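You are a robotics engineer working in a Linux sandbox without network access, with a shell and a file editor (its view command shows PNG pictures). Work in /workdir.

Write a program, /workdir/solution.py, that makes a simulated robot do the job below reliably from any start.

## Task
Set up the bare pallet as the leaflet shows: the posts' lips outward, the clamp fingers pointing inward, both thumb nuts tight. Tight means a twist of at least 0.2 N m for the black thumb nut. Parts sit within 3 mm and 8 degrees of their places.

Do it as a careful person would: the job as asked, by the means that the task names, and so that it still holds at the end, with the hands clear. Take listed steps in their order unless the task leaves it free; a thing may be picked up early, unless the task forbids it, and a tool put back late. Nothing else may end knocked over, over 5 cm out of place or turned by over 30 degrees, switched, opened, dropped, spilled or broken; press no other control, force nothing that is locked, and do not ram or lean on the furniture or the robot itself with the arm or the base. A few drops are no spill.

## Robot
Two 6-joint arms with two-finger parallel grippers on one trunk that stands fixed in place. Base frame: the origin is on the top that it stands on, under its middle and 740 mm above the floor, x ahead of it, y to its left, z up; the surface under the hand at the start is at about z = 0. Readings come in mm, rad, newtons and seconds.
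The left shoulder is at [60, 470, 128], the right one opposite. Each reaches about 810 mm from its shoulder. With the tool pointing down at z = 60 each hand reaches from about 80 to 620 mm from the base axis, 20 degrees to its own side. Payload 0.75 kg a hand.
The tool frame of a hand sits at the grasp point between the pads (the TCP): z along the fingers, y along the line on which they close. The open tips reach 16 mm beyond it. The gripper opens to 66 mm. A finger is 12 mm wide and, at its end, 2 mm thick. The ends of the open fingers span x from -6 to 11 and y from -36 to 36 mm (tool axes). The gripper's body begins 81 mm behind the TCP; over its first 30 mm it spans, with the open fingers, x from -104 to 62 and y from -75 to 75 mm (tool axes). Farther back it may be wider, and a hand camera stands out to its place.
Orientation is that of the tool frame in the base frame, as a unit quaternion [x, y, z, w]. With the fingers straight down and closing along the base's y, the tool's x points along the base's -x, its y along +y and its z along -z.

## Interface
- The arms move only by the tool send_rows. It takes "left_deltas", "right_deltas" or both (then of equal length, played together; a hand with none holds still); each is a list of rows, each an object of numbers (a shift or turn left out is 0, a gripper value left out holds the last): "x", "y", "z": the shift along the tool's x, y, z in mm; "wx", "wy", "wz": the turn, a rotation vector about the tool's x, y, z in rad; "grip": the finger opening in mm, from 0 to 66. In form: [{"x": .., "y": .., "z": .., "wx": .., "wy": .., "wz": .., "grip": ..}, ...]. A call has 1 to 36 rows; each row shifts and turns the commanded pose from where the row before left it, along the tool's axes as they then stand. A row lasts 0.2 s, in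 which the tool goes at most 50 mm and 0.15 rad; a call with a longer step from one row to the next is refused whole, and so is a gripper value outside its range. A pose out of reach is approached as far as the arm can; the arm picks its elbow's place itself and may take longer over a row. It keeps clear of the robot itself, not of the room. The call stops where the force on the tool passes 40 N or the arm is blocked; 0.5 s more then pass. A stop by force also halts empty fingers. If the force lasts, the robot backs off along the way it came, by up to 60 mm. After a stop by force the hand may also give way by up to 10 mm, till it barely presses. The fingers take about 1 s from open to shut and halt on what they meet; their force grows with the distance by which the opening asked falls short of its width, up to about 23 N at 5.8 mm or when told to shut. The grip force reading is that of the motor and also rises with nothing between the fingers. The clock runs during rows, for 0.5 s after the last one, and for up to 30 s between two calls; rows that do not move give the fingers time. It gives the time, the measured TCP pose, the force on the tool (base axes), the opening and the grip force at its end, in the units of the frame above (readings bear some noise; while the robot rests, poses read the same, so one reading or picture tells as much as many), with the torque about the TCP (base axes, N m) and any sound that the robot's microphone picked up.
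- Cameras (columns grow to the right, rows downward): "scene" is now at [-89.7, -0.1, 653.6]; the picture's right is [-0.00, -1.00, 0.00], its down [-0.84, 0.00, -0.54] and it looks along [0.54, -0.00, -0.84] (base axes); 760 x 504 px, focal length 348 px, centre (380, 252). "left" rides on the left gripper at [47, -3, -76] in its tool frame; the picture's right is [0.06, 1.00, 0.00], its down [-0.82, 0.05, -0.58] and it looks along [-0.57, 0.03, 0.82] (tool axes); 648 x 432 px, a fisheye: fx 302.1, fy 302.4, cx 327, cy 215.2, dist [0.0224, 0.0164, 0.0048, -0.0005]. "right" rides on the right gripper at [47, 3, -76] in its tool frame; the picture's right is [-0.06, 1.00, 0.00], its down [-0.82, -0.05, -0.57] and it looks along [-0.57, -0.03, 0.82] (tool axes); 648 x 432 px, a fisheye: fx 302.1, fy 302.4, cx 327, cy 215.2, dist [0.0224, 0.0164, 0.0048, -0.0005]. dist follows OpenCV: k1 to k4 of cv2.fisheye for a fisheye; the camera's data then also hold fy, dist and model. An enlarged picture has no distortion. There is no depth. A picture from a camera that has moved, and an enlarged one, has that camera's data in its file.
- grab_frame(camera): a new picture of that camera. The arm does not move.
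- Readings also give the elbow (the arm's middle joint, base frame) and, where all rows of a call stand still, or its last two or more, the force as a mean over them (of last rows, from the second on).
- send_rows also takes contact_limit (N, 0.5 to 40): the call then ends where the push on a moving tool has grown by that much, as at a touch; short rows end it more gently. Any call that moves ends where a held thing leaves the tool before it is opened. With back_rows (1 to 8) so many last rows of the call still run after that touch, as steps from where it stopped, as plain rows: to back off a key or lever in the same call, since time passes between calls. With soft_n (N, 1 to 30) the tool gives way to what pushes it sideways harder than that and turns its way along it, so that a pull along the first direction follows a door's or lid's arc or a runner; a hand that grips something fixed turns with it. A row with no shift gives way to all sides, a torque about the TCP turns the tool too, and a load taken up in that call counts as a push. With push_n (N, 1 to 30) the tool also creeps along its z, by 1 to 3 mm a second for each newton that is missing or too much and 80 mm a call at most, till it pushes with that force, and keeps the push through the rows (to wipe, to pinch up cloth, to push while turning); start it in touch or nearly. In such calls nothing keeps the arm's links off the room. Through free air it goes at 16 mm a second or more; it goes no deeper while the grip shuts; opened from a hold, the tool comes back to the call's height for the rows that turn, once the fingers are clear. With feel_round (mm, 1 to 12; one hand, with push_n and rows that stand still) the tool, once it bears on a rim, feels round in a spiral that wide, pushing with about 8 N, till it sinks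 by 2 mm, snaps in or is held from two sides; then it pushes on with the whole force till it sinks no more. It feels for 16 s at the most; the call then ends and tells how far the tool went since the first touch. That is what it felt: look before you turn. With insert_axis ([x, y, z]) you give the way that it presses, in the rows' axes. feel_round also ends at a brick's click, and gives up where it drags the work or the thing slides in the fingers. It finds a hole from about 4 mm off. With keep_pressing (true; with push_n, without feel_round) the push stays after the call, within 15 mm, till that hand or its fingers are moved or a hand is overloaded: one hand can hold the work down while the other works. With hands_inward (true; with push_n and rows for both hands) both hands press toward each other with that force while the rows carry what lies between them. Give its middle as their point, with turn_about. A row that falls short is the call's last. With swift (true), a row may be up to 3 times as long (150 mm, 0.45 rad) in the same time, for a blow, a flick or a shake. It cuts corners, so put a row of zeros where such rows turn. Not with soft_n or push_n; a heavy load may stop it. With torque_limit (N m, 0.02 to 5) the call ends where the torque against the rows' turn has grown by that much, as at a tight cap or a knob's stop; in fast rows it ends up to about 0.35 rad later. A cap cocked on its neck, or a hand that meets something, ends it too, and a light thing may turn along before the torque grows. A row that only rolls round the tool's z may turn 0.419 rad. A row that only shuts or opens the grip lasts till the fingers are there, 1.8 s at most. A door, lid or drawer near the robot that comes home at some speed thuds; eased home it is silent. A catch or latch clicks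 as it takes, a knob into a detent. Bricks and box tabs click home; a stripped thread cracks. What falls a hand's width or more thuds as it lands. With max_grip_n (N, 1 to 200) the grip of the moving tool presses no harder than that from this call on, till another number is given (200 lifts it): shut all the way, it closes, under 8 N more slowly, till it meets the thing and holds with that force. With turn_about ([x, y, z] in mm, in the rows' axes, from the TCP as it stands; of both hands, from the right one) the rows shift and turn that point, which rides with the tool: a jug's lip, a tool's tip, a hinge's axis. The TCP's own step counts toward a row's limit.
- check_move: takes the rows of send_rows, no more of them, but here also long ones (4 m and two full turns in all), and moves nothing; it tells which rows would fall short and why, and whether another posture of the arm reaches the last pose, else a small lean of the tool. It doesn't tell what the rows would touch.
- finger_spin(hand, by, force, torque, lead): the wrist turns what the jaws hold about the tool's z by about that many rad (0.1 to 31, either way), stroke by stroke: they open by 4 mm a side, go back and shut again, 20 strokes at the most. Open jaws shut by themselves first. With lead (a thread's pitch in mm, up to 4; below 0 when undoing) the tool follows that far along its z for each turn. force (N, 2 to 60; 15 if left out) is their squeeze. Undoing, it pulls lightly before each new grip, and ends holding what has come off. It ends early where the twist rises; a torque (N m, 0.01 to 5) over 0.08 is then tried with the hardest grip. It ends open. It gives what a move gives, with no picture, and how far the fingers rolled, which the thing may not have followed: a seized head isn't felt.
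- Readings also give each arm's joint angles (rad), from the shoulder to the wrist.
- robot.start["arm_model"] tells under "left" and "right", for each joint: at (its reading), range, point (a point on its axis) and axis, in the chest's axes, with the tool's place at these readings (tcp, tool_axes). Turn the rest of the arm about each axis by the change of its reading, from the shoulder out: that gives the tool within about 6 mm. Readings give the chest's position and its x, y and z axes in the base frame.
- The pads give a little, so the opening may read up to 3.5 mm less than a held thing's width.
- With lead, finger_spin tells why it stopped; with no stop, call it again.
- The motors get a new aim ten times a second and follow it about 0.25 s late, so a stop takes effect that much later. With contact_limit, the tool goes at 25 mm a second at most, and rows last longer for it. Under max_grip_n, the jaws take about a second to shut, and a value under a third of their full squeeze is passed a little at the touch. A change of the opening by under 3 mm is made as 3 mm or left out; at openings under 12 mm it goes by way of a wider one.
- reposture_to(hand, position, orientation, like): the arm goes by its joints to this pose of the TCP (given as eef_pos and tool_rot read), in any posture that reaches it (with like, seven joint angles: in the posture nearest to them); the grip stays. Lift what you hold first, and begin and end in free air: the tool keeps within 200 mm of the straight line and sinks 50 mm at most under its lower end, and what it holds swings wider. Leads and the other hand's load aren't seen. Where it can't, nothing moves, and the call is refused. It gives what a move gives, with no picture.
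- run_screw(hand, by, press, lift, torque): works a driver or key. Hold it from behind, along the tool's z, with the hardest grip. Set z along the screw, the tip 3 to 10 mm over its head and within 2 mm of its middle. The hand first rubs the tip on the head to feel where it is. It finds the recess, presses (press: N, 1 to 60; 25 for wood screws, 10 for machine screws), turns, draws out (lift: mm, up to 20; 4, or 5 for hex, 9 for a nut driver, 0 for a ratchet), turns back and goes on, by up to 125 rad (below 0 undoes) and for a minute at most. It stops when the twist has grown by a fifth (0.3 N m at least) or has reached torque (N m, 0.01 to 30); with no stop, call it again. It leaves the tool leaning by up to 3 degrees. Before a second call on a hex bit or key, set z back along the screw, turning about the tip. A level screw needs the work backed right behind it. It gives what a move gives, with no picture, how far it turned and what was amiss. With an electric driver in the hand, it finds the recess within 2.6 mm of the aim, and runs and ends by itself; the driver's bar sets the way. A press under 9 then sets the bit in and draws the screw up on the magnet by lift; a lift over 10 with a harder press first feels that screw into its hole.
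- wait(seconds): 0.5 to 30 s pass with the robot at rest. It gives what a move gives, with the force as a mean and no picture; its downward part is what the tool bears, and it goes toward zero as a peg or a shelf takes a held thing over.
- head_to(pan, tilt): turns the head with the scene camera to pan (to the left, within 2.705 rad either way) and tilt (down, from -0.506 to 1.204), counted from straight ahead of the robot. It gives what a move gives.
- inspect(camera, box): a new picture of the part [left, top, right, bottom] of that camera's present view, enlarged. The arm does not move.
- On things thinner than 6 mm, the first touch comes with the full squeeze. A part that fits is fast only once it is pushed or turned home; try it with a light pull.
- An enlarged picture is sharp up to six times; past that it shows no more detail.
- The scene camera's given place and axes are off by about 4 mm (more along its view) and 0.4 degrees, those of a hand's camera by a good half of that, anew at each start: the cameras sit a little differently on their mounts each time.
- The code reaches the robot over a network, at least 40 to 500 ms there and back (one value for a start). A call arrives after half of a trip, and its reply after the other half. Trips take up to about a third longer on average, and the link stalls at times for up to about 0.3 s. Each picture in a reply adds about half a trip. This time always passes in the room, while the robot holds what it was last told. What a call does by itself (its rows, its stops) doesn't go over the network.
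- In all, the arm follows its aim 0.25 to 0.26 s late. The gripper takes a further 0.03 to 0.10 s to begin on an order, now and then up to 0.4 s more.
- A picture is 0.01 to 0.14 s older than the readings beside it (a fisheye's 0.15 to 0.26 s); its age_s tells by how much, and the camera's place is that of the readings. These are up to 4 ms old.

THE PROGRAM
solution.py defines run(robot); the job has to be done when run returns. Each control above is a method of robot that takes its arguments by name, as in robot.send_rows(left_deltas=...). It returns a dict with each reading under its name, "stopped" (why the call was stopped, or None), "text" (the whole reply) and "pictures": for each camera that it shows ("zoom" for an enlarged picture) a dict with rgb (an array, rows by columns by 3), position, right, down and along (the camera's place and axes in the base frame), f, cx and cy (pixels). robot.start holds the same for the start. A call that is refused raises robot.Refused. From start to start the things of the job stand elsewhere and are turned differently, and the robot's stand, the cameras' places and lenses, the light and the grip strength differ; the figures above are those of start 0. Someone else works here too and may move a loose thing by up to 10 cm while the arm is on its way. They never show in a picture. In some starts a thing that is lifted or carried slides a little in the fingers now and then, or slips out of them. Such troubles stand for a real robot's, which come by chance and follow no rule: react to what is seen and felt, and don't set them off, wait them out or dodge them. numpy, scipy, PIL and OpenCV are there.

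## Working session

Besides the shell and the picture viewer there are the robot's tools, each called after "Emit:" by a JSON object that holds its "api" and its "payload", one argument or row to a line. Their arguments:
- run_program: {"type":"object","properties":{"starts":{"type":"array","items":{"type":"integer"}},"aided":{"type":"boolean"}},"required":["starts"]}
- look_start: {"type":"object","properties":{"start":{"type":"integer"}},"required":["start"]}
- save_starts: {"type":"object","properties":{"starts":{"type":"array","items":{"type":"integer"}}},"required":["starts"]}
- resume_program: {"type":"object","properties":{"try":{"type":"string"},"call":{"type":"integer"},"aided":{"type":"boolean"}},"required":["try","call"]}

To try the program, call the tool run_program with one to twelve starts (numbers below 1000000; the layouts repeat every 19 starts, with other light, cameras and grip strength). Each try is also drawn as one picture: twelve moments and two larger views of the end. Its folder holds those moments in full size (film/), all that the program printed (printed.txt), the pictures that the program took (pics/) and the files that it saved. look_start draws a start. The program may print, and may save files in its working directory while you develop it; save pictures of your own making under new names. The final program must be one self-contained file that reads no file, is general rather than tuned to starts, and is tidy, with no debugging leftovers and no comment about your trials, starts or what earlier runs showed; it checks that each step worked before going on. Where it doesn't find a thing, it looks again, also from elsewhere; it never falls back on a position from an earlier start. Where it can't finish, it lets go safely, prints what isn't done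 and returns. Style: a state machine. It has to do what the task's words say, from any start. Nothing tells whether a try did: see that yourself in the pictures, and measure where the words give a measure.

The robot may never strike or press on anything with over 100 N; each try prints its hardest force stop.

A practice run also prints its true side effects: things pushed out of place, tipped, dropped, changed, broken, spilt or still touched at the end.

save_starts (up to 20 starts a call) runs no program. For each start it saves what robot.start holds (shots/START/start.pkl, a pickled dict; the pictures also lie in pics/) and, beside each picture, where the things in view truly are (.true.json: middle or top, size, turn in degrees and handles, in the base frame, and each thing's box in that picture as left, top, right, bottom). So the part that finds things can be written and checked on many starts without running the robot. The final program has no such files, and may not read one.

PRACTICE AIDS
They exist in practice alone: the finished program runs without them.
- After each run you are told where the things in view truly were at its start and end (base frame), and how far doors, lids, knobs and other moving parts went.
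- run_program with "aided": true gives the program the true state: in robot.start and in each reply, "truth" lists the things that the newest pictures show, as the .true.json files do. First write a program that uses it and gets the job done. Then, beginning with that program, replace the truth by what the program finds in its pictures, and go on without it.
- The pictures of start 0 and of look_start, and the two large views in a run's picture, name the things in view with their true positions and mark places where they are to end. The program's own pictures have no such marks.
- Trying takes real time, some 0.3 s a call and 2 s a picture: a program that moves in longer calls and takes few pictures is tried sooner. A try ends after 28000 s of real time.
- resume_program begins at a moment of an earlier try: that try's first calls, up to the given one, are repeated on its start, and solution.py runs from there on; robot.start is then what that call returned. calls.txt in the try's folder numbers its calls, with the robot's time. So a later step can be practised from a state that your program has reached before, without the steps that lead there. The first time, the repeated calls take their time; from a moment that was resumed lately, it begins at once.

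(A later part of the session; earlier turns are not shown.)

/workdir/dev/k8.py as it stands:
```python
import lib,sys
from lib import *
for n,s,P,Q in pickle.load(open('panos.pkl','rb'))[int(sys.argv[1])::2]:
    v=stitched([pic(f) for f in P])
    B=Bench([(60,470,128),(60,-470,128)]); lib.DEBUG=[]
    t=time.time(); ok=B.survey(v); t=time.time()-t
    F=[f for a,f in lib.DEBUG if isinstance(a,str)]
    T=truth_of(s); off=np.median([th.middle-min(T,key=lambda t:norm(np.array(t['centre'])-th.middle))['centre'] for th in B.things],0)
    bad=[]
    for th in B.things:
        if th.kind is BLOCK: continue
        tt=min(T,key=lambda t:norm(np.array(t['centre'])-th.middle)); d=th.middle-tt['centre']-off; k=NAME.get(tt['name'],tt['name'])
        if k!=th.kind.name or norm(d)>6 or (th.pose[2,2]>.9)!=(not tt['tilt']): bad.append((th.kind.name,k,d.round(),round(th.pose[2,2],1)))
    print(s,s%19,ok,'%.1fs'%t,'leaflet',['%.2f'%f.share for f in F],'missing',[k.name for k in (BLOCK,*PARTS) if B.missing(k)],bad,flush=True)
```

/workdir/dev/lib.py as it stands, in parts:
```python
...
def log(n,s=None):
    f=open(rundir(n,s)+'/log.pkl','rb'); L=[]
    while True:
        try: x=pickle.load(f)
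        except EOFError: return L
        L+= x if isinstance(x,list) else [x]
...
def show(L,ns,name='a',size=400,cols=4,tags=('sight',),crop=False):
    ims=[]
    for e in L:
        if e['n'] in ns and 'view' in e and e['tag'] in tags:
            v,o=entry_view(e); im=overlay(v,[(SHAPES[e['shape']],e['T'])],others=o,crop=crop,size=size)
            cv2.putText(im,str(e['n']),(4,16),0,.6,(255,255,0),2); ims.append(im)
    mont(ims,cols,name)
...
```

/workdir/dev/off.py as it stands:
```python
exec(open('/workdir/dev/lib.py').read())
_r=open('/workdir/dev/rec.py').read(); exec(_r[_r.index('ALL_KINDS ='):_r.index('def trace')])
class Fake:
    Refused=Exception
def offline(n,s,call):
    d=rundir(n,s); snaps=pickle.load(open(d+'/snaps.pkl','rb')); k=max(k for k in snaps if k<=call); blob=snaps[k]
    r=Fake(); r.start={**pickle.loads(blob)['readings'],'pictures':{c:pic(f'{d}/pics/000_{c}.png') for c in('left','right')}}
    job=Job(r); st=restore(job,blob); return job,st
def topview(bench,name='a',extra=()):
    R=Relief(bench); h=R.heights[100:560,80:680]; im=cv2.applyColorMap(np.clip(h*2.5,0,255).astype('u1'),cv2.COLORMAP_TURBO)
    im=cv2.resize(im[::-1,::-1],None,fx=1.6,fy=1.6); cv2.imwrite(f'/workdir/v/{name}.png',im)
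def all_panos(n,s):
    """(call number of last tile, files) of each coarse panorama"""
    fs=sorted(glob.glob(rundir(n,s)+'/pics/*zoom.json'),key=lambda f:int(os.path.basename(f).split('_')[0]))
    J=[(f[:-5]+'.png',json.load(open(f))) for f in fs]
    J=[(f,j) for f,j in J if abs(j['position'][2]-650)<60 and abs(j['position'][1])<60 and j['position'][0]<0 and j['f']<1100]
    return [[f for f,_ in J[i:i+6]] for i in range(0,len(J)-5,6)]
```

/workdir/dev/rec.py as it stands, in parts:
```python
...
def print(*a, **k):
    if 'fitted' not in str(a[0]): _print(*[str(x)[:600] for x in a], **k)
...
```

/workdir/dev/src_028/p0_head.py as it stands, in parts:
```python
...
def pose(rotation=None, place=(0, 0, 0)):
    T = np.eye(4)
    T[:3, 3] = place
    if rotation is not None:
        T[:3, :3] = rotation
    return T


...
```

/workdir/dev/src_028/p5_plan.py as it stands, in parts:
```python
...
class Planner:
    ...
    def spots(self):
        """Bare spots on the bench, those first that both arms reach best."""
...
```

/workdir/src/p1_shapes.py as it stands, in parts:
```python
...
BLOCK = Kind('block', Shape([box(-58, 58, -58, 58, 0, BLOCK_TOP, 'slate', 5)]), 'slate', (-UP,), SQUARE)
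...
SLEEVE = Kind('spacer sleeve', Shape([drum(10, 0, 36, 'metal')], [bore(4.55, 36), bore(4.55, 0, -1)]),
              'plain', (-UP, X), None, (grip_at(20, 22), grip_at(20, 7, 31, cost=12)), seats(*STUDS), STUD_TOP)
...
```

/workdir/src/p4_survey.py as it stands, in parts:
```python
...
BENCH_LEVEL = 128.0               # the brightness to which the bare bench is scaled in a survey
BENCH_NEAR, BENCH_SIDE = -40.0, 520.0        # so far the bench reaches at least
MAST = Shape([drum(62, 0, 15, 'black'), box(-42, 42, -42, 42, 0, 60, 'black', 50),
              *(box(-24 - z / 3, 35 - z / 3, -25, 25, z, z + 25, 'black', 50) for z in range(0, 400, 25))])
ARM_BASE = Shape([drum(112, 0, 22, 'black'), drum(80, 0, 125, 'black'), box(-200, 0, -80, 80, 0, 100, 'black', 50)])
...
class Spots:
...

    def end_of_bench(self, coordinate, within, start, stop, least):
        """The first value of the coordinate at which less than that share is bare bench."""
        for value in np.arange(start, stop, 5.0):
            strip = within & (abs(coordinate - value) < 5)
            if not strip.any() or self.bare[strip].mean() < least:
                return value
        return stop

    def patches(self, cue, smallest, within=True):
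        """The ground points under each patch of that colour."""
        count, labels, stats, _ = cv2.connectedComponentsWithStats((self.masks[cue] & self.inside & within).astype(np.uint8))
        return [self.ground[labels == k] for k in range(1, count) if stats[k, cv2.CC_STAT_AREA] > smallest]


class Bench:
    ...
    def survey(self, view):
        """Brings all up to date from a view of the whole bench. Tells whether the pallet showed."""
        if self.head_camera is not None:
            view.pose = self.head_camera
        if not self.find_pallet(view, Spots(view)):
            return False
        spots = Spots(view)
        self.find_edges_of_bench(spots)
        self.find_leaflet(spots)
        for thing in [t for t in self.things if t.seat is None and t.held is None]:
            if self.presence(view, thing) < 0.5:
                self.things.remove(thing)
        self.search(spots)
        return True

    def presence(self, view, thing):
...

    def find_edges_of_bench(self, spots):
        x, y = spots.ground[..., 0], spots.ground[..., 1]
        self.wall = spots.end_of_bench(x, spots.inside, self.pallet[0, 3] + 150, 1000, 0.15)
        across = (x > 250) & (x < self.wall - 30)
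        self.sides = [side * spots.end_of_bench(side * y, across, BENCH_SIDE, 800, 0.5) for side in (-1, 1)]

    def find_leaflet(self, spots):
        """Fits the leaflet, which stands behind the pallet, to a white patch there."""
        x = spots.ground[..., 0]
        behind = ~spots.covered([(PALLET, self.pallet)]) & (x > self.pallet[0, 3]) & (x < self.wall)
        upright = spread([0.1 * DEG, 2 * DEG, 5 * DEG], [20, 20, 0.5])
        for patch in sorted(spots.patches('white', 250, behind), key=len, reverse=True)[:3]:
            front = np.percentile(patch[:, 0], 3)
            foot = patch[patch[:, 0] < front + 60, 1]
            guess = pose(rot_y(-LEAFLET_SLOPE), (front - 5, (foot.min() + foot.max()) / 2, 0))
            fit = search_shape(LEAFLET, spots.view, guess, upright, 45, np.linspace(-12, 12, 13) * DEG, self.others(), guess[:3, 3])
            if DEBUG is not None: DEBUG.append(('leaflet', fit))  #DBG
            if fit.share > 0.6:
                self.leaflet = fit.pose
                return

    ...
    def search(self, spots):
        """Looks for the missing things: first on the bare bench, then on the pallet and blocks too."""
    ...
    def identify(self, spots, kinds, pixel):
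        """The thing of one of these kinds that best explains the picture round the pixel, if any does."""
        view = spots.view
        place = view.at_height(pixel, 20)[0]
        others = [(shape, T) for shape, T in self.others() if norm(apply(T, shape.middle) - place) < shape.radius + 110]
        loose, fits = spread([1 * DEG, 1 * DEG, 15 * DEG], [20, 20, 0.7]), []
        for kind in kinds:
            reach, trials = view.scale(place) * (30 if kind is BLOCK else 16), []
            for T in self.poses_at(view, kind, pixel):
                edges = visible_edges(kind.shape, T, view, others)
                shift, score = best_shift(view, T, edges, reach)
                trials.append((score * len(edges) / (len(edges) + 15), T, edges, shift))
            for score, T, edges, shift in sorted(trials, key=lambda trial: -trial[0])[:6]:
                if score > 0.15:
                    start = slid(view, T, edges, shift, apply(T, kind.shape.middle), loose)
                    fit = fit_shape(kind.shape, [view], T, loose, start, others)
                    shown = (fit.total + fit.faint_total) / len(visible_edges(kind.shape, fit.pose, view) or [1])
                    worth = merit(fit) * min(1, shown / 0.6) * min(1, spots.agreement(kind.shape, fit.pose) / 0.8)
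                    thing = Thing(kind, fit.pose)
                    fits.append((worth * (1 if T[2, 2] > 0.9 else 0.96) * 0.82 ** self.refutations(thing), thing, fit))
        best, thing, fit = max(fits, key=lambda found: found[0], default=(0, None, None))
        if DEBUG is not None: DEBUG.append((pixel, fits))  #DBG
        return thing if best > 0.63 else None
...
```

View /workdir/v/a.png

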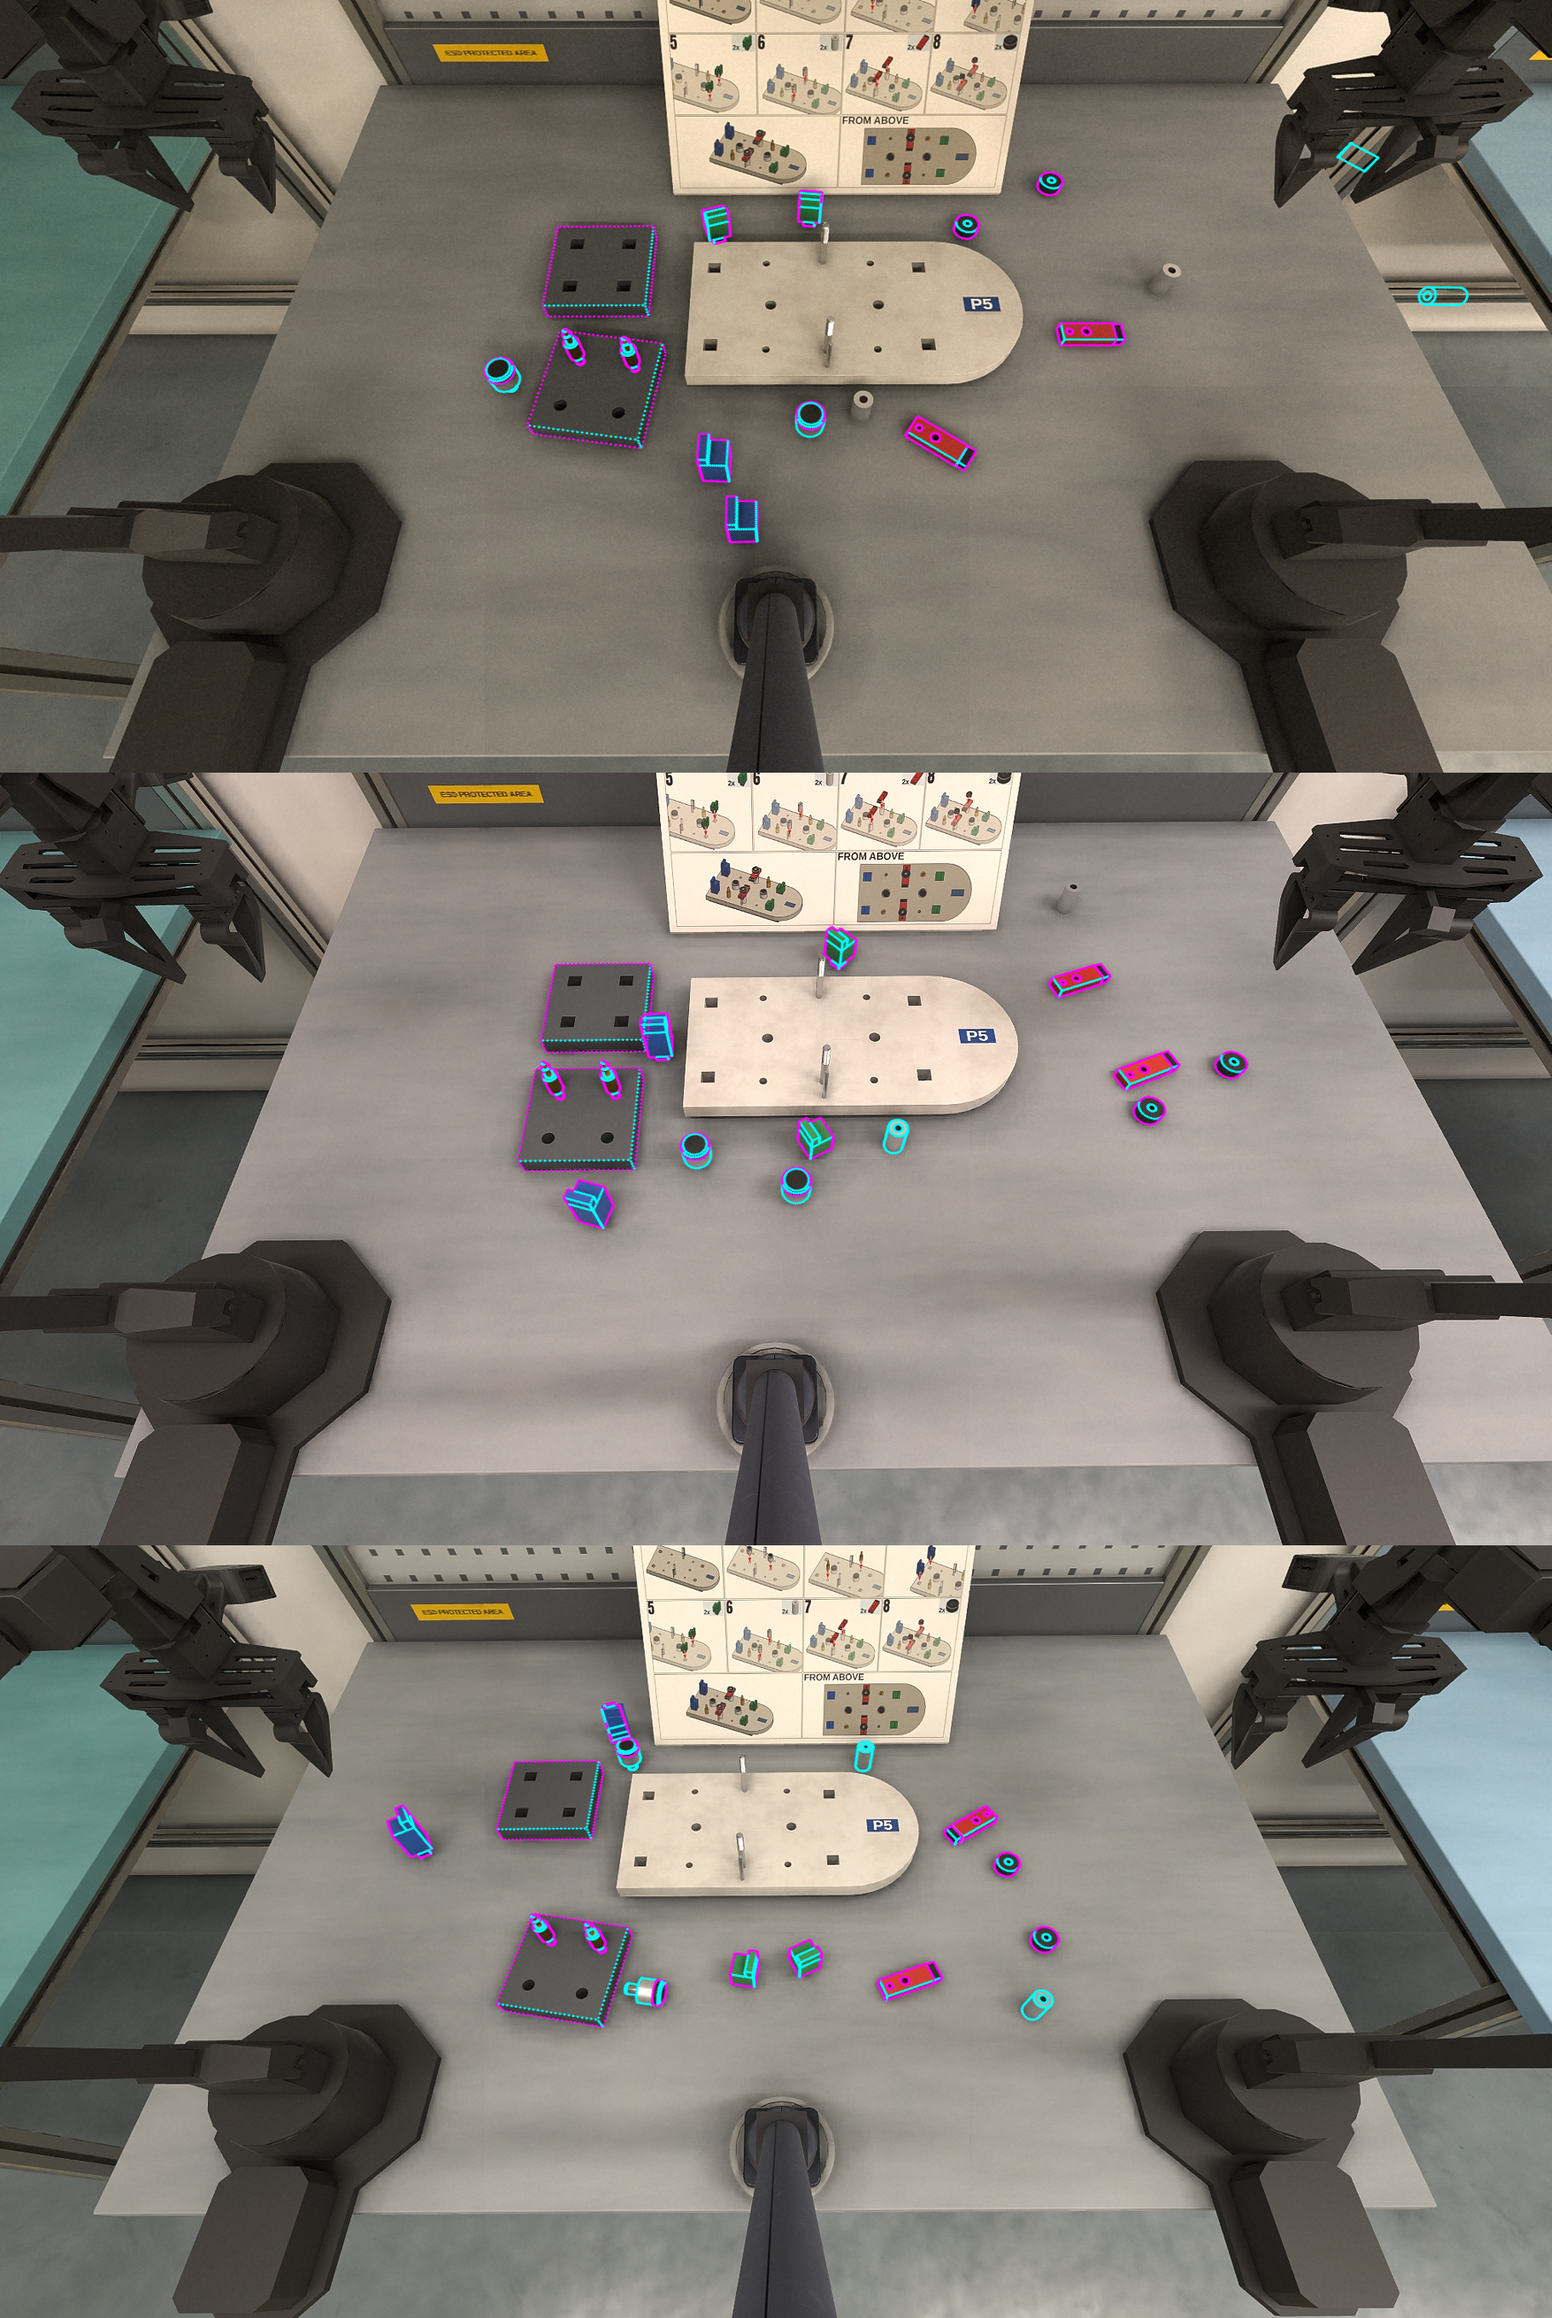

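```bash
cd /workdir/src; python3 - <<'E'
s=open('p4_survey.py').read()
s=s.replace("BENCH_NEAR, BENCH_SIDE = -40.0, 520.0        # so far the bench reaches at least\n","BENCH_NEAR, BENCH_SIDE = -40.0, 520.0        # so far the bench reaches at least\nBENCH_WIDTH = 1300.0\n")
old=s[s.index("    def end_of_bench"):s.index("    def patches")]
new='''    def bareness(self, axis, places, within):
        """The share of bare bench in strips across that axis."""
        along, bare = self.ground[within, axis], self.bare[within]
        return np.array([bare[strip].sum() / max(strip.sum(), 1) for strip in (abs(along - place) < 5 for place in places)])

'''
s=s.replace(old,new)
old=s[s.index("    def find_edges_of_bench"):s.index("    def find_leaflet")]
new='''    def find_edges_of_bench(self, spots):
        """Finds the wall behind the bench, and where its sides are."""
        places = np.arange(self.pallet[0, 3] + 150, 1000, 5.0)
        self.wall = places[spots.bareness(0, places, spots.inside) < 0.15].min(initial=1000)
        places, x = np.arange(BENCH_SIDE, BENCH_WIDTH - BENCH_SIDE, 5.0), spots.ground[..., 0]
        left, right = (spots.bareness(1, side, (x > 200) & (x < self.wall - 30)) for side in (places, places - BENCH_WIDTH))
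        self.sides = places[np.cumsum(left - right).argmax()] - np.array([BENCH_WIDTH, 0])

'''
s=s.replace(old,new)
s=s.replace("""        self.search(spots)
        return True
""","""        known = len(self.things)
        self.search(spots)
        fallen = [thing for thing in self.things[known:-1] if thing.pose[2, 2] < 0.9]
        if fallen:                # they may only have seemed so, being half hidden by what was found later
            self.things = [thing for thing in self.things if thing not in fallen]
            self.search(spots)
        return True
""")
s=s.replace("(30 if kind is BLOCK else 16)","(30 if kind in (BLOCK, SLEEVE) else 16)")
open('p4_survey.py','w').write(s)
E
cd ../dev; sed -i "s/'leaflet',\['%.2f'%f.share for f in F\]/'%.0f'%B.wall,B.sides,['%.2f'%f.share for f in F]/" k8.py; export OMP_NUM_THREADS=1 OPENBLAS_NUM_THREADS=1; python3 k8.py 0 > /tmp/a.txt & python3 k8.py 1 > /tmp/b.txt; wait; sort -n -k2 /tmp/a.txt /tmp/b.txt | cut -c1-200
```

```text
19 0 True 17.8s 799 [-635.  665.] ['0.99'] missing [] []
38 0 True 19.8s 795 [-635.  665.] ['0.99'] missing [] []
20 1 True 12.5s 795 [-640.  660.] ['0.94'] missing [] []
39 1 True 13.0s 805 [-640.  660.] ['0.93'] missing [] []
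21 2 True 15.3s 743 [-730.  570.] ['0.96'] missing [] []
40 2 True 19.4s 752 [-735.  565.] ['0.97'] missing [] []
22 3 True 13.9s 701 [-635.  665.] ['1.00'] missing [] []
41 3 True 13.3s 699 [-630.  670.] ['1.00'] missing [] []
60 3 True 14.2s 701 [-640.  660.] ['1.00'] missing [] []
23 4 True 14.3s 800 [-625.  675.] ['0.94'] missing [] []
42 4 True 12.1s 806 [-640.  660.] ['0.97'] missing [] []
61 4 True 13.4s 796 [-635.  665.] ['0.96'] missing [] []
24 5 True 13.2s 794 [-635.  665.] ['0.96'] missing [] []
43 5 True 13.8s 807 [-635.  665.] ['0.94'] missing [] []
62 5 True 13.0s 798 [-625.  675.] ['0.97'] missing [] []
25 6 True 14.9s 756 [-680.  620.] ['0.97'] missing [] []
44 6 True 13.5s 745 [-685.  615.] ['0.97'] missing [] []
26 7 True 14.8s 746 [-575.  725.] ['0.93'] missing [] []
45 7 True 14.6s 749 [-580.  720.] ['0.93'] missing [] []
64 7 True 14.5s 749 [-585.  715.] ['0.94'] missing [] []
27 8 True 14.6s 798 [-630.  670.] ['1.00'] missing [] []
46 8 True 13.3s 794 [-630.  670.] ['1.00'] missing [] []
28 9 True 13.4s 811 [-635.  665.] ['0.92'] missing [] []
66 9 True 14.1s 794 [-625.  675.] ['0.92'] missing [] []
48 10 True 13.4s 813 [-635.  665.] ['0.97'] missing [] []
67 10 True 13.6s 803 [-630.  670.] ['0.91'] missing [] []
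49 11 True 22.0s 706 [-735.  565.] ['1.00'] missing [] []
68 11 True 12.7s 702 [-730.  570.] ['1.00'] missing [] []
50 12 True 13.3s 803 [-620.  680.] ['0.96'] missing [] []
51 13 True 13.6s 808 [-640.  660.] ['1.00'] missing [] [('clamp finger', 'clamp finger', array([-7., -2., -0.]), np.float64(1.0)), ('thumb nut', 'thumb nut', array([-6.,  1., -0.]), np.float64(1.0))]
70 13 True 14.2s 803 [-630.  670.] ['1.00'] missing [] []
89 13 True 12.5s 795 [-630.  670.] ['1.00'] missing [] []
52 14 True 15.0s 802 [-630.  670.] ['0.96'] missing [] []
71 14 True 15.9s 799 [-630.  670.] ['0.97'] missing [] []
34 15 True 16.8s 800 [-725.  575.] ['0.98'] missing [] []
54 16 True 11.9s 750 [-635.  665.] ['0.97'] missing [] []
73 16 True 16.3s 746 [-630.  670.] ['0.96'] missing [] []
55 17 True 21.0s 743 [-585.  715.] ['0.96'] missing [] []
74 17 True 20.9s 762 [-585.  715.] ['0.96'] missing [] []
37 18 True 12.2s 806 [-690.  610.] ['0.95'] missing [] []
```

```bash
cd /workdir/runs/028_start68; sed -n '604,706p' trace.txt | grep -v "== SURVEY\|== PLAN\|== RECOVER" | cut -c1-170; cd /workdir/dev; python3 - <<'E'
exec(open('/workdir/dev/off.py').read())
L=log(28,68)
show(L,[e['n'] for e in L if 775<e['n']<875],'a',size=330,cols=5)
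for e in L:
    if e['tag']=='survey' and 760<e['n']<900: print(e['n'],[(t['centre'],t['yaw'],t['tilt']) for t in e['truth'] if 'sleeve' in t['name'] or 'finger' in t['name'] and t['centre'][1]<-300])
E
```

```text
763 1621 SOUND ['heard: thud']
764 1623 DROP spacer sleeve 4 [266.9, -444.9, 174.5]
764 1623 TROUBLE the held thing left the tool
772 1627 survey True [291.6 -50.1] -89.77 missing ['clamp finger']
772 1627 plan spacer sleeve [ 194.2 -401.8    0. ] up 1.00 right cost 3.9 tilt 20 11 ((0, 0, 22),) 0.0
772 1627 == APPROACH right spacer sleeve
775 1647 sight 0.93 [ 1.  -0.3  0.9 -0.2 -0.2  2.4]
777 1649 sight 0.92 [ 0.   0.2 -0.2  0.  -0.   0.1]
777 1649 off [14.2  1.  36.4]
779 1650 sight 0.92 [-0.2  0.   0.1 -0.   0.   0.1]
779 1650 off [14.1  1.  36.1]
781 1651 sight 0.92 [-0.  -0.   0.  -0.  -0.   0.2]
781 1651 off [14.2  1.  36. ]
783 1652 sight 0.91 [-0.2  0.2  0.2  0.1  0.1  0. ]
783 1652 off [21.5  2.5 43.3]
784 1653 TROUBLE the hand does not come to rest at the part
793 1662 survey True [291.6 -50.1] -89.77 missing ['clamp finger']
793 1662 plan spacer sleeve [ 194.8 -401.7    1. ] up 1.00 right cost 4.5 tilt 5 11 ((0, 0, 22),) 0.0
793 1662 == APPROACH right spacer sleeve
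795 1672 sight 0.92 [-0.3 -0.4  0.1  0.1 -0.2 -0. ]
797 1677 sight 0.86 [ 0.   0.3 -0.3  0.  -0.1 -0.5]
797 1677 off [-0.1  0.2  1.5]
797 1677 == GRIP right spacer sleeve
798 1679 grip 18.4 32.9
800 1682 sight 0.85 [-0.  -0.1 -0.1  0.   0.2  0. ]
800 1682 == CARRY right spacer sleeve
800 1682 place [231.62 -55.31  32.  ] True tilt 5 [1.18 0.46 1.48 0.01 1.25 0.63]
802 1687 sight 0.75 [-0.  -0.   0.1 -0.   0.  -0. ]
803 1687 pallet True [ 0.1 -0.  -0.2 -0.1  0.1 -0.2]
804 1692 == ALIGN right spacer sleeve
805 1692 pallet True [ 0.   0.3 -0.2 -0.   0.  -0. ]
807 1695 sight 0.73 [ 0.  0.  0. -0.  0. -0.]
808 1695 pallet True [-0.1  0.1  0.1  0.   0.  -0. ]
808 1695 align [-2.6  1.2 -1.   0.1  0.3  0.5] 2.8 0.3 [-3.9 -2.7  0.6 -4.6  0.4  5.4]
810 1699 sight 0.73 [-0.  0.  0. -0. -0. -0.]
811 1699 pallet True [ 0.1  0.1  0.3  0.   0.  -0. ]
811 1699 align [ 1.1 -1.3  0.5 -0.1 -0.1  0. ] 1.7 0.1 [-2.9 -1.3 -0.8 -3.3  0.2  6.4]
813 1703 sight 0.69 [-0.1  0.   1.9 -0.1  0.  -0. ]
814 1703 pallet True [-0.2  0.1 -0.   0.   0.  -0. ]
814 1703 align [ 0.7 -0.2 -1.8  0.1 -0.3 -0.2] 0.8 0.3 [-3.2 -0.4 -2.  -0.8  1.8  3.5]
814 1703 == INSERT right spacer sleeve
816 1710 sight 0.70 [ 0.2 -0.  -0.   0.1  0.5  0. ]
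816 1710 insert 6 [ 0.6  0.8 36.2 -0.   0.1 -0.2] [-1.0, -1.0, 7.6] None
817 1710 pallet True [-0.1 -0.   0.1  0.  -0.   0. ]
819 1719 sight 0.84 [-0.1  0.  -0.  -0.  -0.4 -0. ]
819 1719 insert 8 [ 0.2  0.9  0.2 -0.1  0.  -0.4] [0.4, -1.1, -1.1] d): it sank and bears again, or is held fr
819 1719 == RELEASE right spacer sleeve
823 1725 pallet True [-0.2 -0.   0.1  0.   0.   0. ]
824 1725 sight 0.87 [ 0.3  0.8  0.3 -0.1 -0.   0. ]
824 1725 seated 0.9 0.3 0.1
831 1731 survey True [291.6 -50. ] -89.77 missing ['clamp finger']
831 1731 plan spacer sleeve [518.3 -92.6  10.2] up -0.01 right cost 45.8 tilt 15 5 ((0, 0, 22),) 0.0
831 1731 == APPROACH right spacer sleeve
834 1750 sight 0.21 [-0.6 -2.5  0.  -0.  -0.   1.1]
834 1750 TROUBLE the spacer sleeve is not where it was seen
844 1760 survey True [291.6 -50.1] -89.78 missing ['clamp finger']
844 1760 plan spacer sleeve [519.  -56.6   9.7] up 0.01 right cost 51.3 tilt 15 5 ((0, 0, 22),) 0.0
844 1760 == APPROACH right spacer sleeve
847 1783 sight 0.18 [-1.3 -1.6  0.1  0.  -0.   1.2]
847 1783 TROUBLE the spacer sleeve is not where it was seen
857 1793 survey True [291.6 -50. ] -89.77 missing ['clamp finger']
857 1793 plan spacer sleeve [511.4 596.6  -0.1] up 1.00 left cost 2.4 tilt 25 11 ((0, 0, 22),) 0.0
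857 1793 == APPROACH left spacer sleeve
859 1820 sight 0.01 [  1.4 -10.8  -0.    0.    0.    0.1]
859 1820 TROUBLE the spacer sleeve is not where it was seen
868 1827 survey True [291.6 -50.1] -89.78 missing ['clamp finger']
868 1827 plan spacer sleeve [507.9 568.6  10. ] up -0.00 left cost 16.5 tilt 40 11 ((0, 0, 22),) 0.0
868 1827 == APPROACH left spacer sleeve
871 1868 sight 0.08 [-2.5 -9.9  0.1  0.   0.  -4.8]
871 1868 TROUBLE the spacer sleeve is not where it was seen
880 1878 survey True [291.6 -50. ] -89.78 missing ['spacer sleeve', 'clamp finger']
880 1878 == SEARCH left spacer sleeve
892 1878 == SHOVE left spacer sleeve
892 1878 TROUBLE no hand can get at the spacer sleeve
899 1942 survey True [291.6 -50. ] -89.78 missing ['clamp finger']
899 1942 == SHOVE left spacer sleeve
899 1942 TROUBLE no hand can get at the spacer sleeve
772 [([191.0, -401.0, 18.0], -83.0, 0), ([349.0, -439.0, 10.0], -76.0, 90), ([529.0, -464.0, 6.0], 89.0, 0)]
793 [([191.0, -401.0, 18.0], -83.0, 0), ([349.0, -439.0, 10.0], -76.0, 90), ([529.0, -464.0, 6.0], 89.0, 0)]
831 [([230.0, -54.0, 50.0], -74.0, 0), ([349.0, -439.0, 10.0], -76.0, 90), ([529.0, -464.0, 6.0], 89.0, 0)]
844 [([230.0, -54.0, 50.0], -74.0, 0), ([349.0, -439.0, 10.0], -76.0, 90), ([529.0, -464.0, 6.0], 89.0, 0)]
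857 [([230.0, -54.0, 50.0], -74.0, 0), ([349.0, -439.0, 10.0], -76.0, 90), ([529.0, -464.0, 6.0], 89.0, 0)]
868 [([230.0, -54.0, 50.0], -74.0, 0), ([349.0, -439.0, 10.0], -76.0, 90), ([529.0, -464.0, 6.0], 89.0, 0)]
880 [([230.0, -54.0, 50.0], -74.0, 0), ([349.0, -439.0, 10.0], -76.0, 90), ([529.0, -464.0, 6.0], 89.0, 0)]
899 [([230.0, -54.0, 50.0], -74.0, 0), ([349.0, -439.0, 10.0], -76.0, 90), ([529.0, -464.0, 6.0], 89.0, 0)]
```

View /workdir/v/a.png

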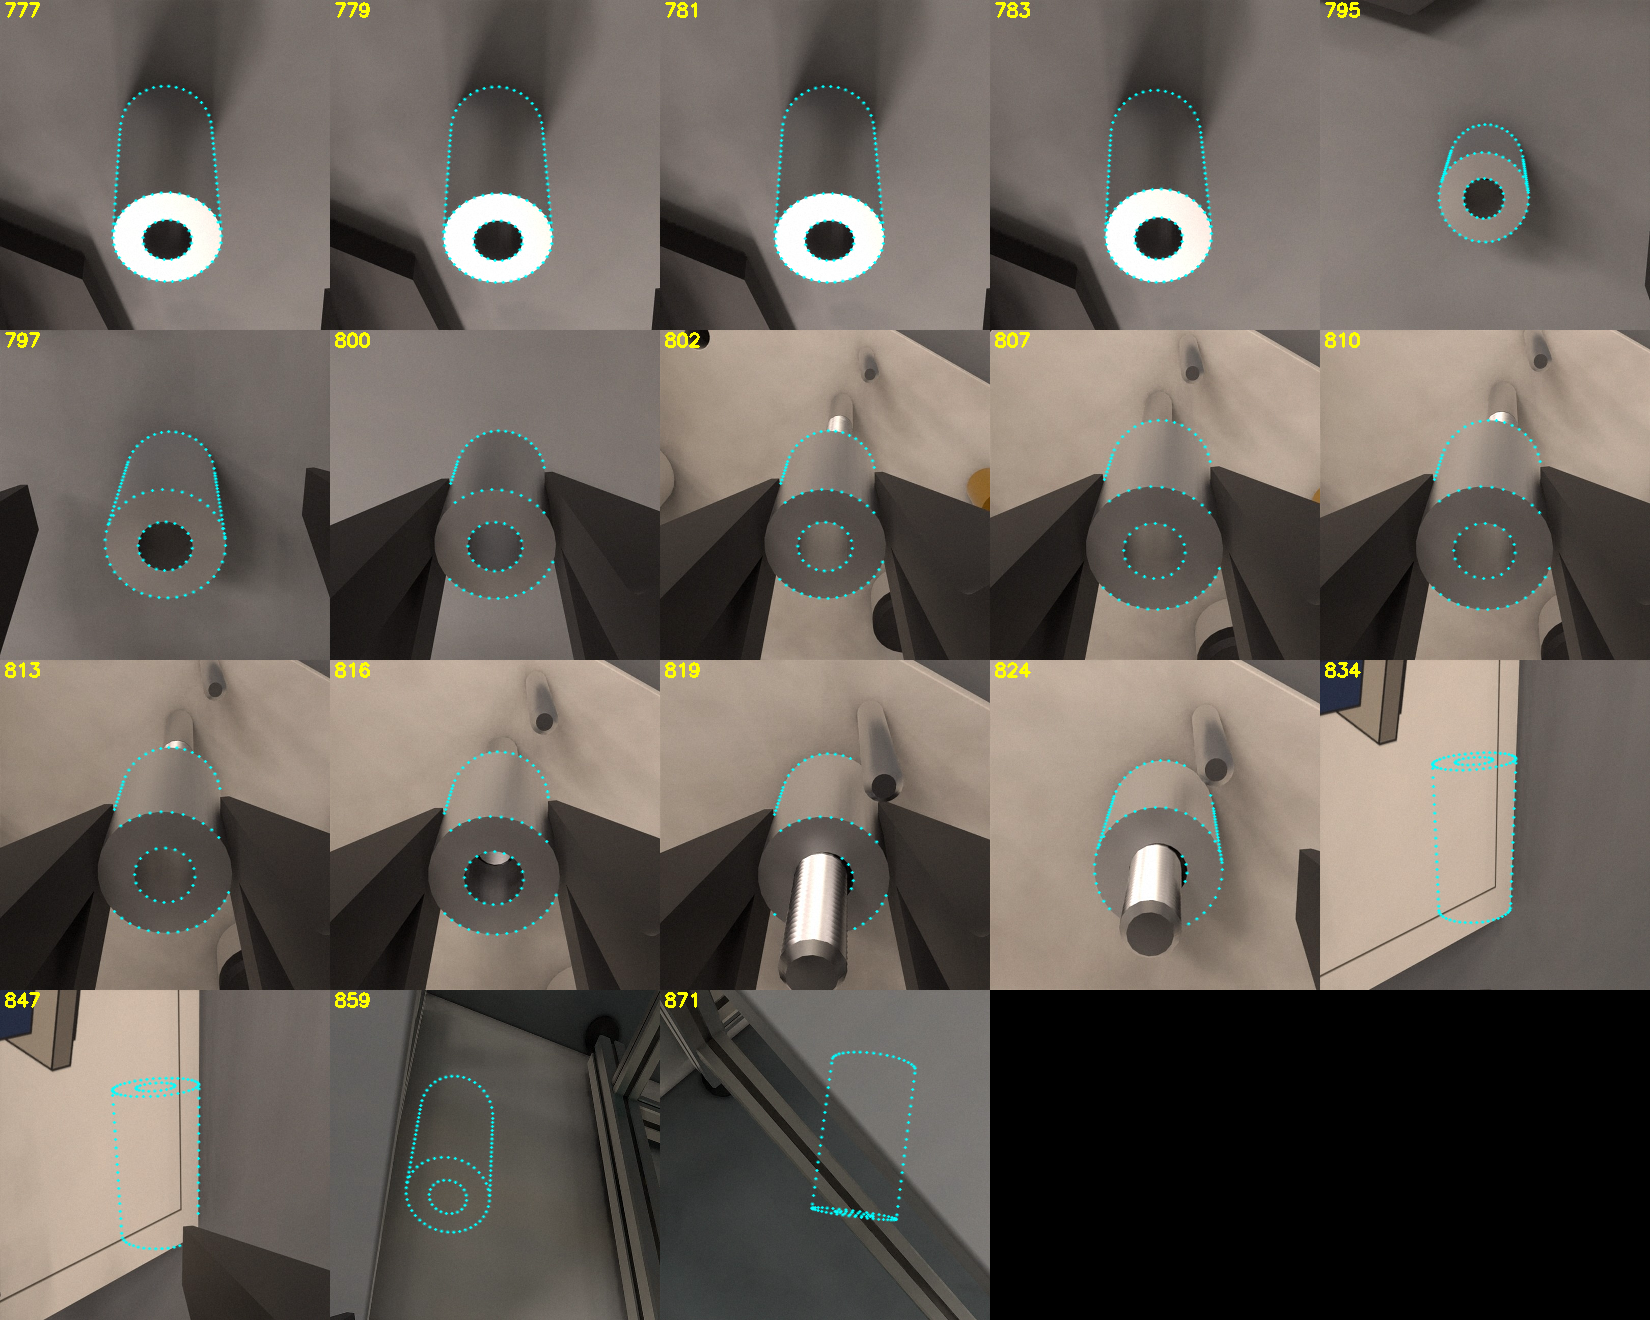

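```bash
cd /workdir/dev; python3 - <<'E'
exec(open('/workdir/dev/off.py').read())
L=log(28,68); last=None
for e in L:
    c=[t['centre'] for t in e['truth'] or [] if 'finger' in t['name'] and t['centre'][1]<-300]
    if c and c!=last: print(e['line'][:80],c); last=c
E
cd /workdir/runs/028_start66; grep "TROUBLE\|DROP\| plan clamp\|shove\|place" trace.txt | tail -48 | cut -c1-190
```

```text
13 36 cal True 1 [-2.8 -5.8  5.1 -3.3  0.5 -0.6] [[528.0, -389.0, 6.0]]
631 1338 == SET_DOWN left short post [[528.0, -435.0, 6.0]]
636 1346 sight 0.07 [-0.   0.1  0.4  0.   1.1  0.1] [[528.0, -439.0, 6.0]]
640 1352 == SURVEY left short post [[528.0, -443.0, 6.0]]
647 1359 survey True [291.6 -50.1] -89.78 missing ['short post', 'clamp finger'] [[529.0, -456.0, 6.0]]
665 1394 sight 0.11 0.38 0.64 0.41 0.09 0.10 0.09 0.14 [ 10.5  -7.2   0.9 151.8  [[529.0, -462.0, 6.0]]
666 1407 TROUBLE the left hand did not get where it was sent [[529.0, -464.0, 6.0]]
529 1104 DROP spacer sleeve 8 [340.9, -62.1, 188.3]
529 1104 TROUBLE the held thing left the tool
544 1135 place [328.83  51.33  32.  ] True tilt 15 [ 1.17  0.72  1.05 -0.2   1.1   0.73]
579 1209 TROUBLE the spacer sleeve is not where it was seen
591 1234 TROUBLE the spacer sleeve is not where it was seen
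608 1269 place [120. -60.   0.] False tilt 55 [ 1.2   0.85  1.21  0.52  1.81 -2.48]
633 1326 place [448.85  51.46  32.  ] True tilt 15 [ 0.85  0.68  1.1  -0.09  1.11  0.45]
661 1384 plan clamp finger [229.6 -87.2  -0.1] up 1.00 left cost 1.1 tilt 10 11 ((4, 0, 10),) 0.0
669 1407 place [328.86  51.37  68.  ] True tilt 10 [ 0.94  0.65  1.07  0.14  1.54 -2.12]
694 1449 plan clamp finger [ 612.5 -372.7   -0.1] up 1.00 right cost 9.5 tilt 5 11 ((4, 0, 10),) 0.0
702 1474 TROUBLE stopped in row 10 (right hand): the held thing left the tool; the commanded pose is now the measured one
711 1482 plan clamp finger [ 612.1 -382.1   -0.1] up 1.00 right cost 14.4 tilt 5 11 ((4, 0, 10),) 0.0
718 1503 place [120.   -87.33   0.  ] False tilt 5 [ 1.44  0.26  1.98 -0.01  0.76 -0.11]
720 1506 DROP clamp finger 1 [621.9, -381.5, 154.8]
720 1506 TROUBLE the held thing left the tool
728 1511 shove clamp finger [ 605.4 -373.7   10.7] right 33.2 [ 624.5 -406.7   19.7] [ 0. -0. -1.] [-60.  103.9   0. ]
739 1543 shove clamp finger [ 593.7 -296.8   10.8] right 27.6 [ 633.4 -336.9   21.2] [ 0.2  0.2 -1. ] [-84.9  84.9   0. ]
750 1574 shove clamp finger [ 546.1 -237.4   10.8] right 22.8 [ 565.9 -272.1   21.1] [ 0.2  0.1 -1. ] [-45.   77.9   0. ]
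761 1604 shove clamp finger [ 551.3 -194.7   10.8] right 23.4 [ 569.8 -235.9   21.6] [ 0.4  0.2 -0.9] [-37.5  65.    0. ]
772 1634 shove clamp finger [ 556.3 -176.8   10.7] right 25.4 [ 593.2 -220.1   21.5] [ 0.4  0.4 -0.9] [-42.4  42.4   0. ]
783 1663 shove clamp finger [ 532.9 -139.3   10.8] right 22.8 [ 532.9 -183.6   21.2] [ 0.   0.3 -1. ] [  0. 105.   0.]
795 1696 shove clamp finger [ 557.9 -107.1   10.7] right 41.0 [ 562.2 -154.1   19. ] [ 0.3  0.1 -1. ] [-15.5  58.    0. ]
808 1734 shove clamp finger [553.7 -53.4  10.7] right 60.7 [ 524.4 -104.2   19. ] [ 0.1  0.2 -1. ] [22.5 39.   0. ]
820 1765 shove clamp finger [562.3 -48.6  10.7] right 57.3 [ 572.6 -104.3   21.4] [ 0.5  0.1 -0.9] [-15.5  58.    0. ]
832 1797 shove clamp finger [559.2  -4.6  10.7] right 43.0 [569.4 -60.2  21.4] [ 0.5  0.1 -0.9] [-11.6  43.5   0. ]
844 1828 shove clamp finger [557.5  23.2  10.7] left 44.6 [578.3  50.5  21.4] [ 0.4 -0.4 -0.9] [-31.8 -31.8   0. ]
856 1858 shove clamp finger [536.5   4.6  10.7] right 46.2 [536.5 -54.4  20.8] [ 0.   0.7 -0.7] [ 0. 45.  0.]
868 1889 shove clamp finger [540.2  11.1  10.8] right 54.8 [576.9 -32.1  21.6] [ 0.4  0.4 -0.9] [-31.8  31.8   0. ]
880 1920 shove clamp finger [523.1  35.6  10.8] left 43.4 [507.9  92.5  21.6] [ 0.1 -0.5 -0.9] [ 11.6 -43.5   0. ]
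892 1950 shove clamp finger [521.   30.1  10.8] left 40.5 [521.   82.7  21.5] [-0.  -0.5 -0.9] [ -0. -45.   0.]
904 1980 shove clamp finger [517.1  22.2  10.8] left 55.9 [517.1  80.5  17.8] [-0.  -0.5 -0.9] [ -0. -45.   0.]
916 2010 shove clamp finger [517.   10.6  10.8] left 56.4 [517.   66.4  21. ] [-0.  -0.7 -0.7] [ -0. -45.   0.]
928 2041 shove clamp finger [516.   -1.4  10.8] right 55.0 [507.3 -34.2  21.6] [ 0.1  0.5 -0.9] [11.6 43.5  0. ]
940 2072 shove clamp finger [531.   20.2  10.8] left 45.5 [531.   76.1  21. ] [-0.  -0.7 -0.7] [ -0. -45.   0.]
952 2103 shove clamp finger [530.1   8.9  10.8] right 44.7 [518.4 -34.7  21.6] [ 0.1  0.5 -0.9] [11.6 43.5  0. ]
964 2133 shove clamp finger [539.4  21.2  10.8] right 55.7 [569.1 -15.   21.6] [ 0.4  0.4 -0.9] [-31.8  31.8   0. ]
992 2181 shove clamp finger [515.9  52.9  10.8] left 36.1 [515.9 109.8  19.2] [-0.  -0.3 -1. ] [ -0. -45.   0.]
1024 2236 shove clamp finger [511.6  43.1  10.7] left 50.5 [511.6  84.9  21.6] [-0.  -0.5 -0.9] [ -0. -45.   0.]
1060 2302 shove clamp finger [508.5  25.1  10.8] left 66.0 [508.5  86.   17.7] [-0.  -0.5 -0.9] [ -0. -45.   0.]
1096 2368 shove clamp finger [507.7  17.6  10.9] left 66.3 [507.7  79.4  17.9] [-0.  -0.5 -0.9] [ -0. -45.   0.]
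1128 2423 shove clamp finger [507.   10.4  10.9] right 67.0 [507.  -45.   21.7] [ 0.   0.5 -0.9] [ 0. 45.  0.]
1141 2456 shove clamp finger [511.2  18.3  10.8] left 66.9 [511.2  79.5  17.8] [-0.  -0.5 -0.9] [ -0. -45.   0.]
1182 2537 shove clamp finger [510.4  11.6  10.7] right 67.5 [510.4 -31.2  21.5] [ 0.   0.5 -0.9] [ 0. 45.  0.]
1193 2563 shove clamp finger [516.1  27.1  10.8] left 55.2 [516.1  86.6  17.7] [-0.  -0.5 -0.9] [ -0. -45.   0.]
1205 2593 shove clamp finger [514.3  17.4  10.8] left 67.8 [514.3  76.   17.7] [-0.  -0.5 -0.9] [ -0. -45.   0.]
1217 2623 shove clamp finger [513.1  10.4  10.8] left 68.1 [513.1  55.5  21. ] [-0.  -0.7 -0.7] [ -0. -45.   0.]
1249 2680 plan clamp finger [504.8 -37.4   0. ] up 1.00 right cost 51.1 tilt 15 11 ((4, 0, 10),) 0.6108652381980153
1253 2696 TROUBLE the clamp finger is not where it was seen
```

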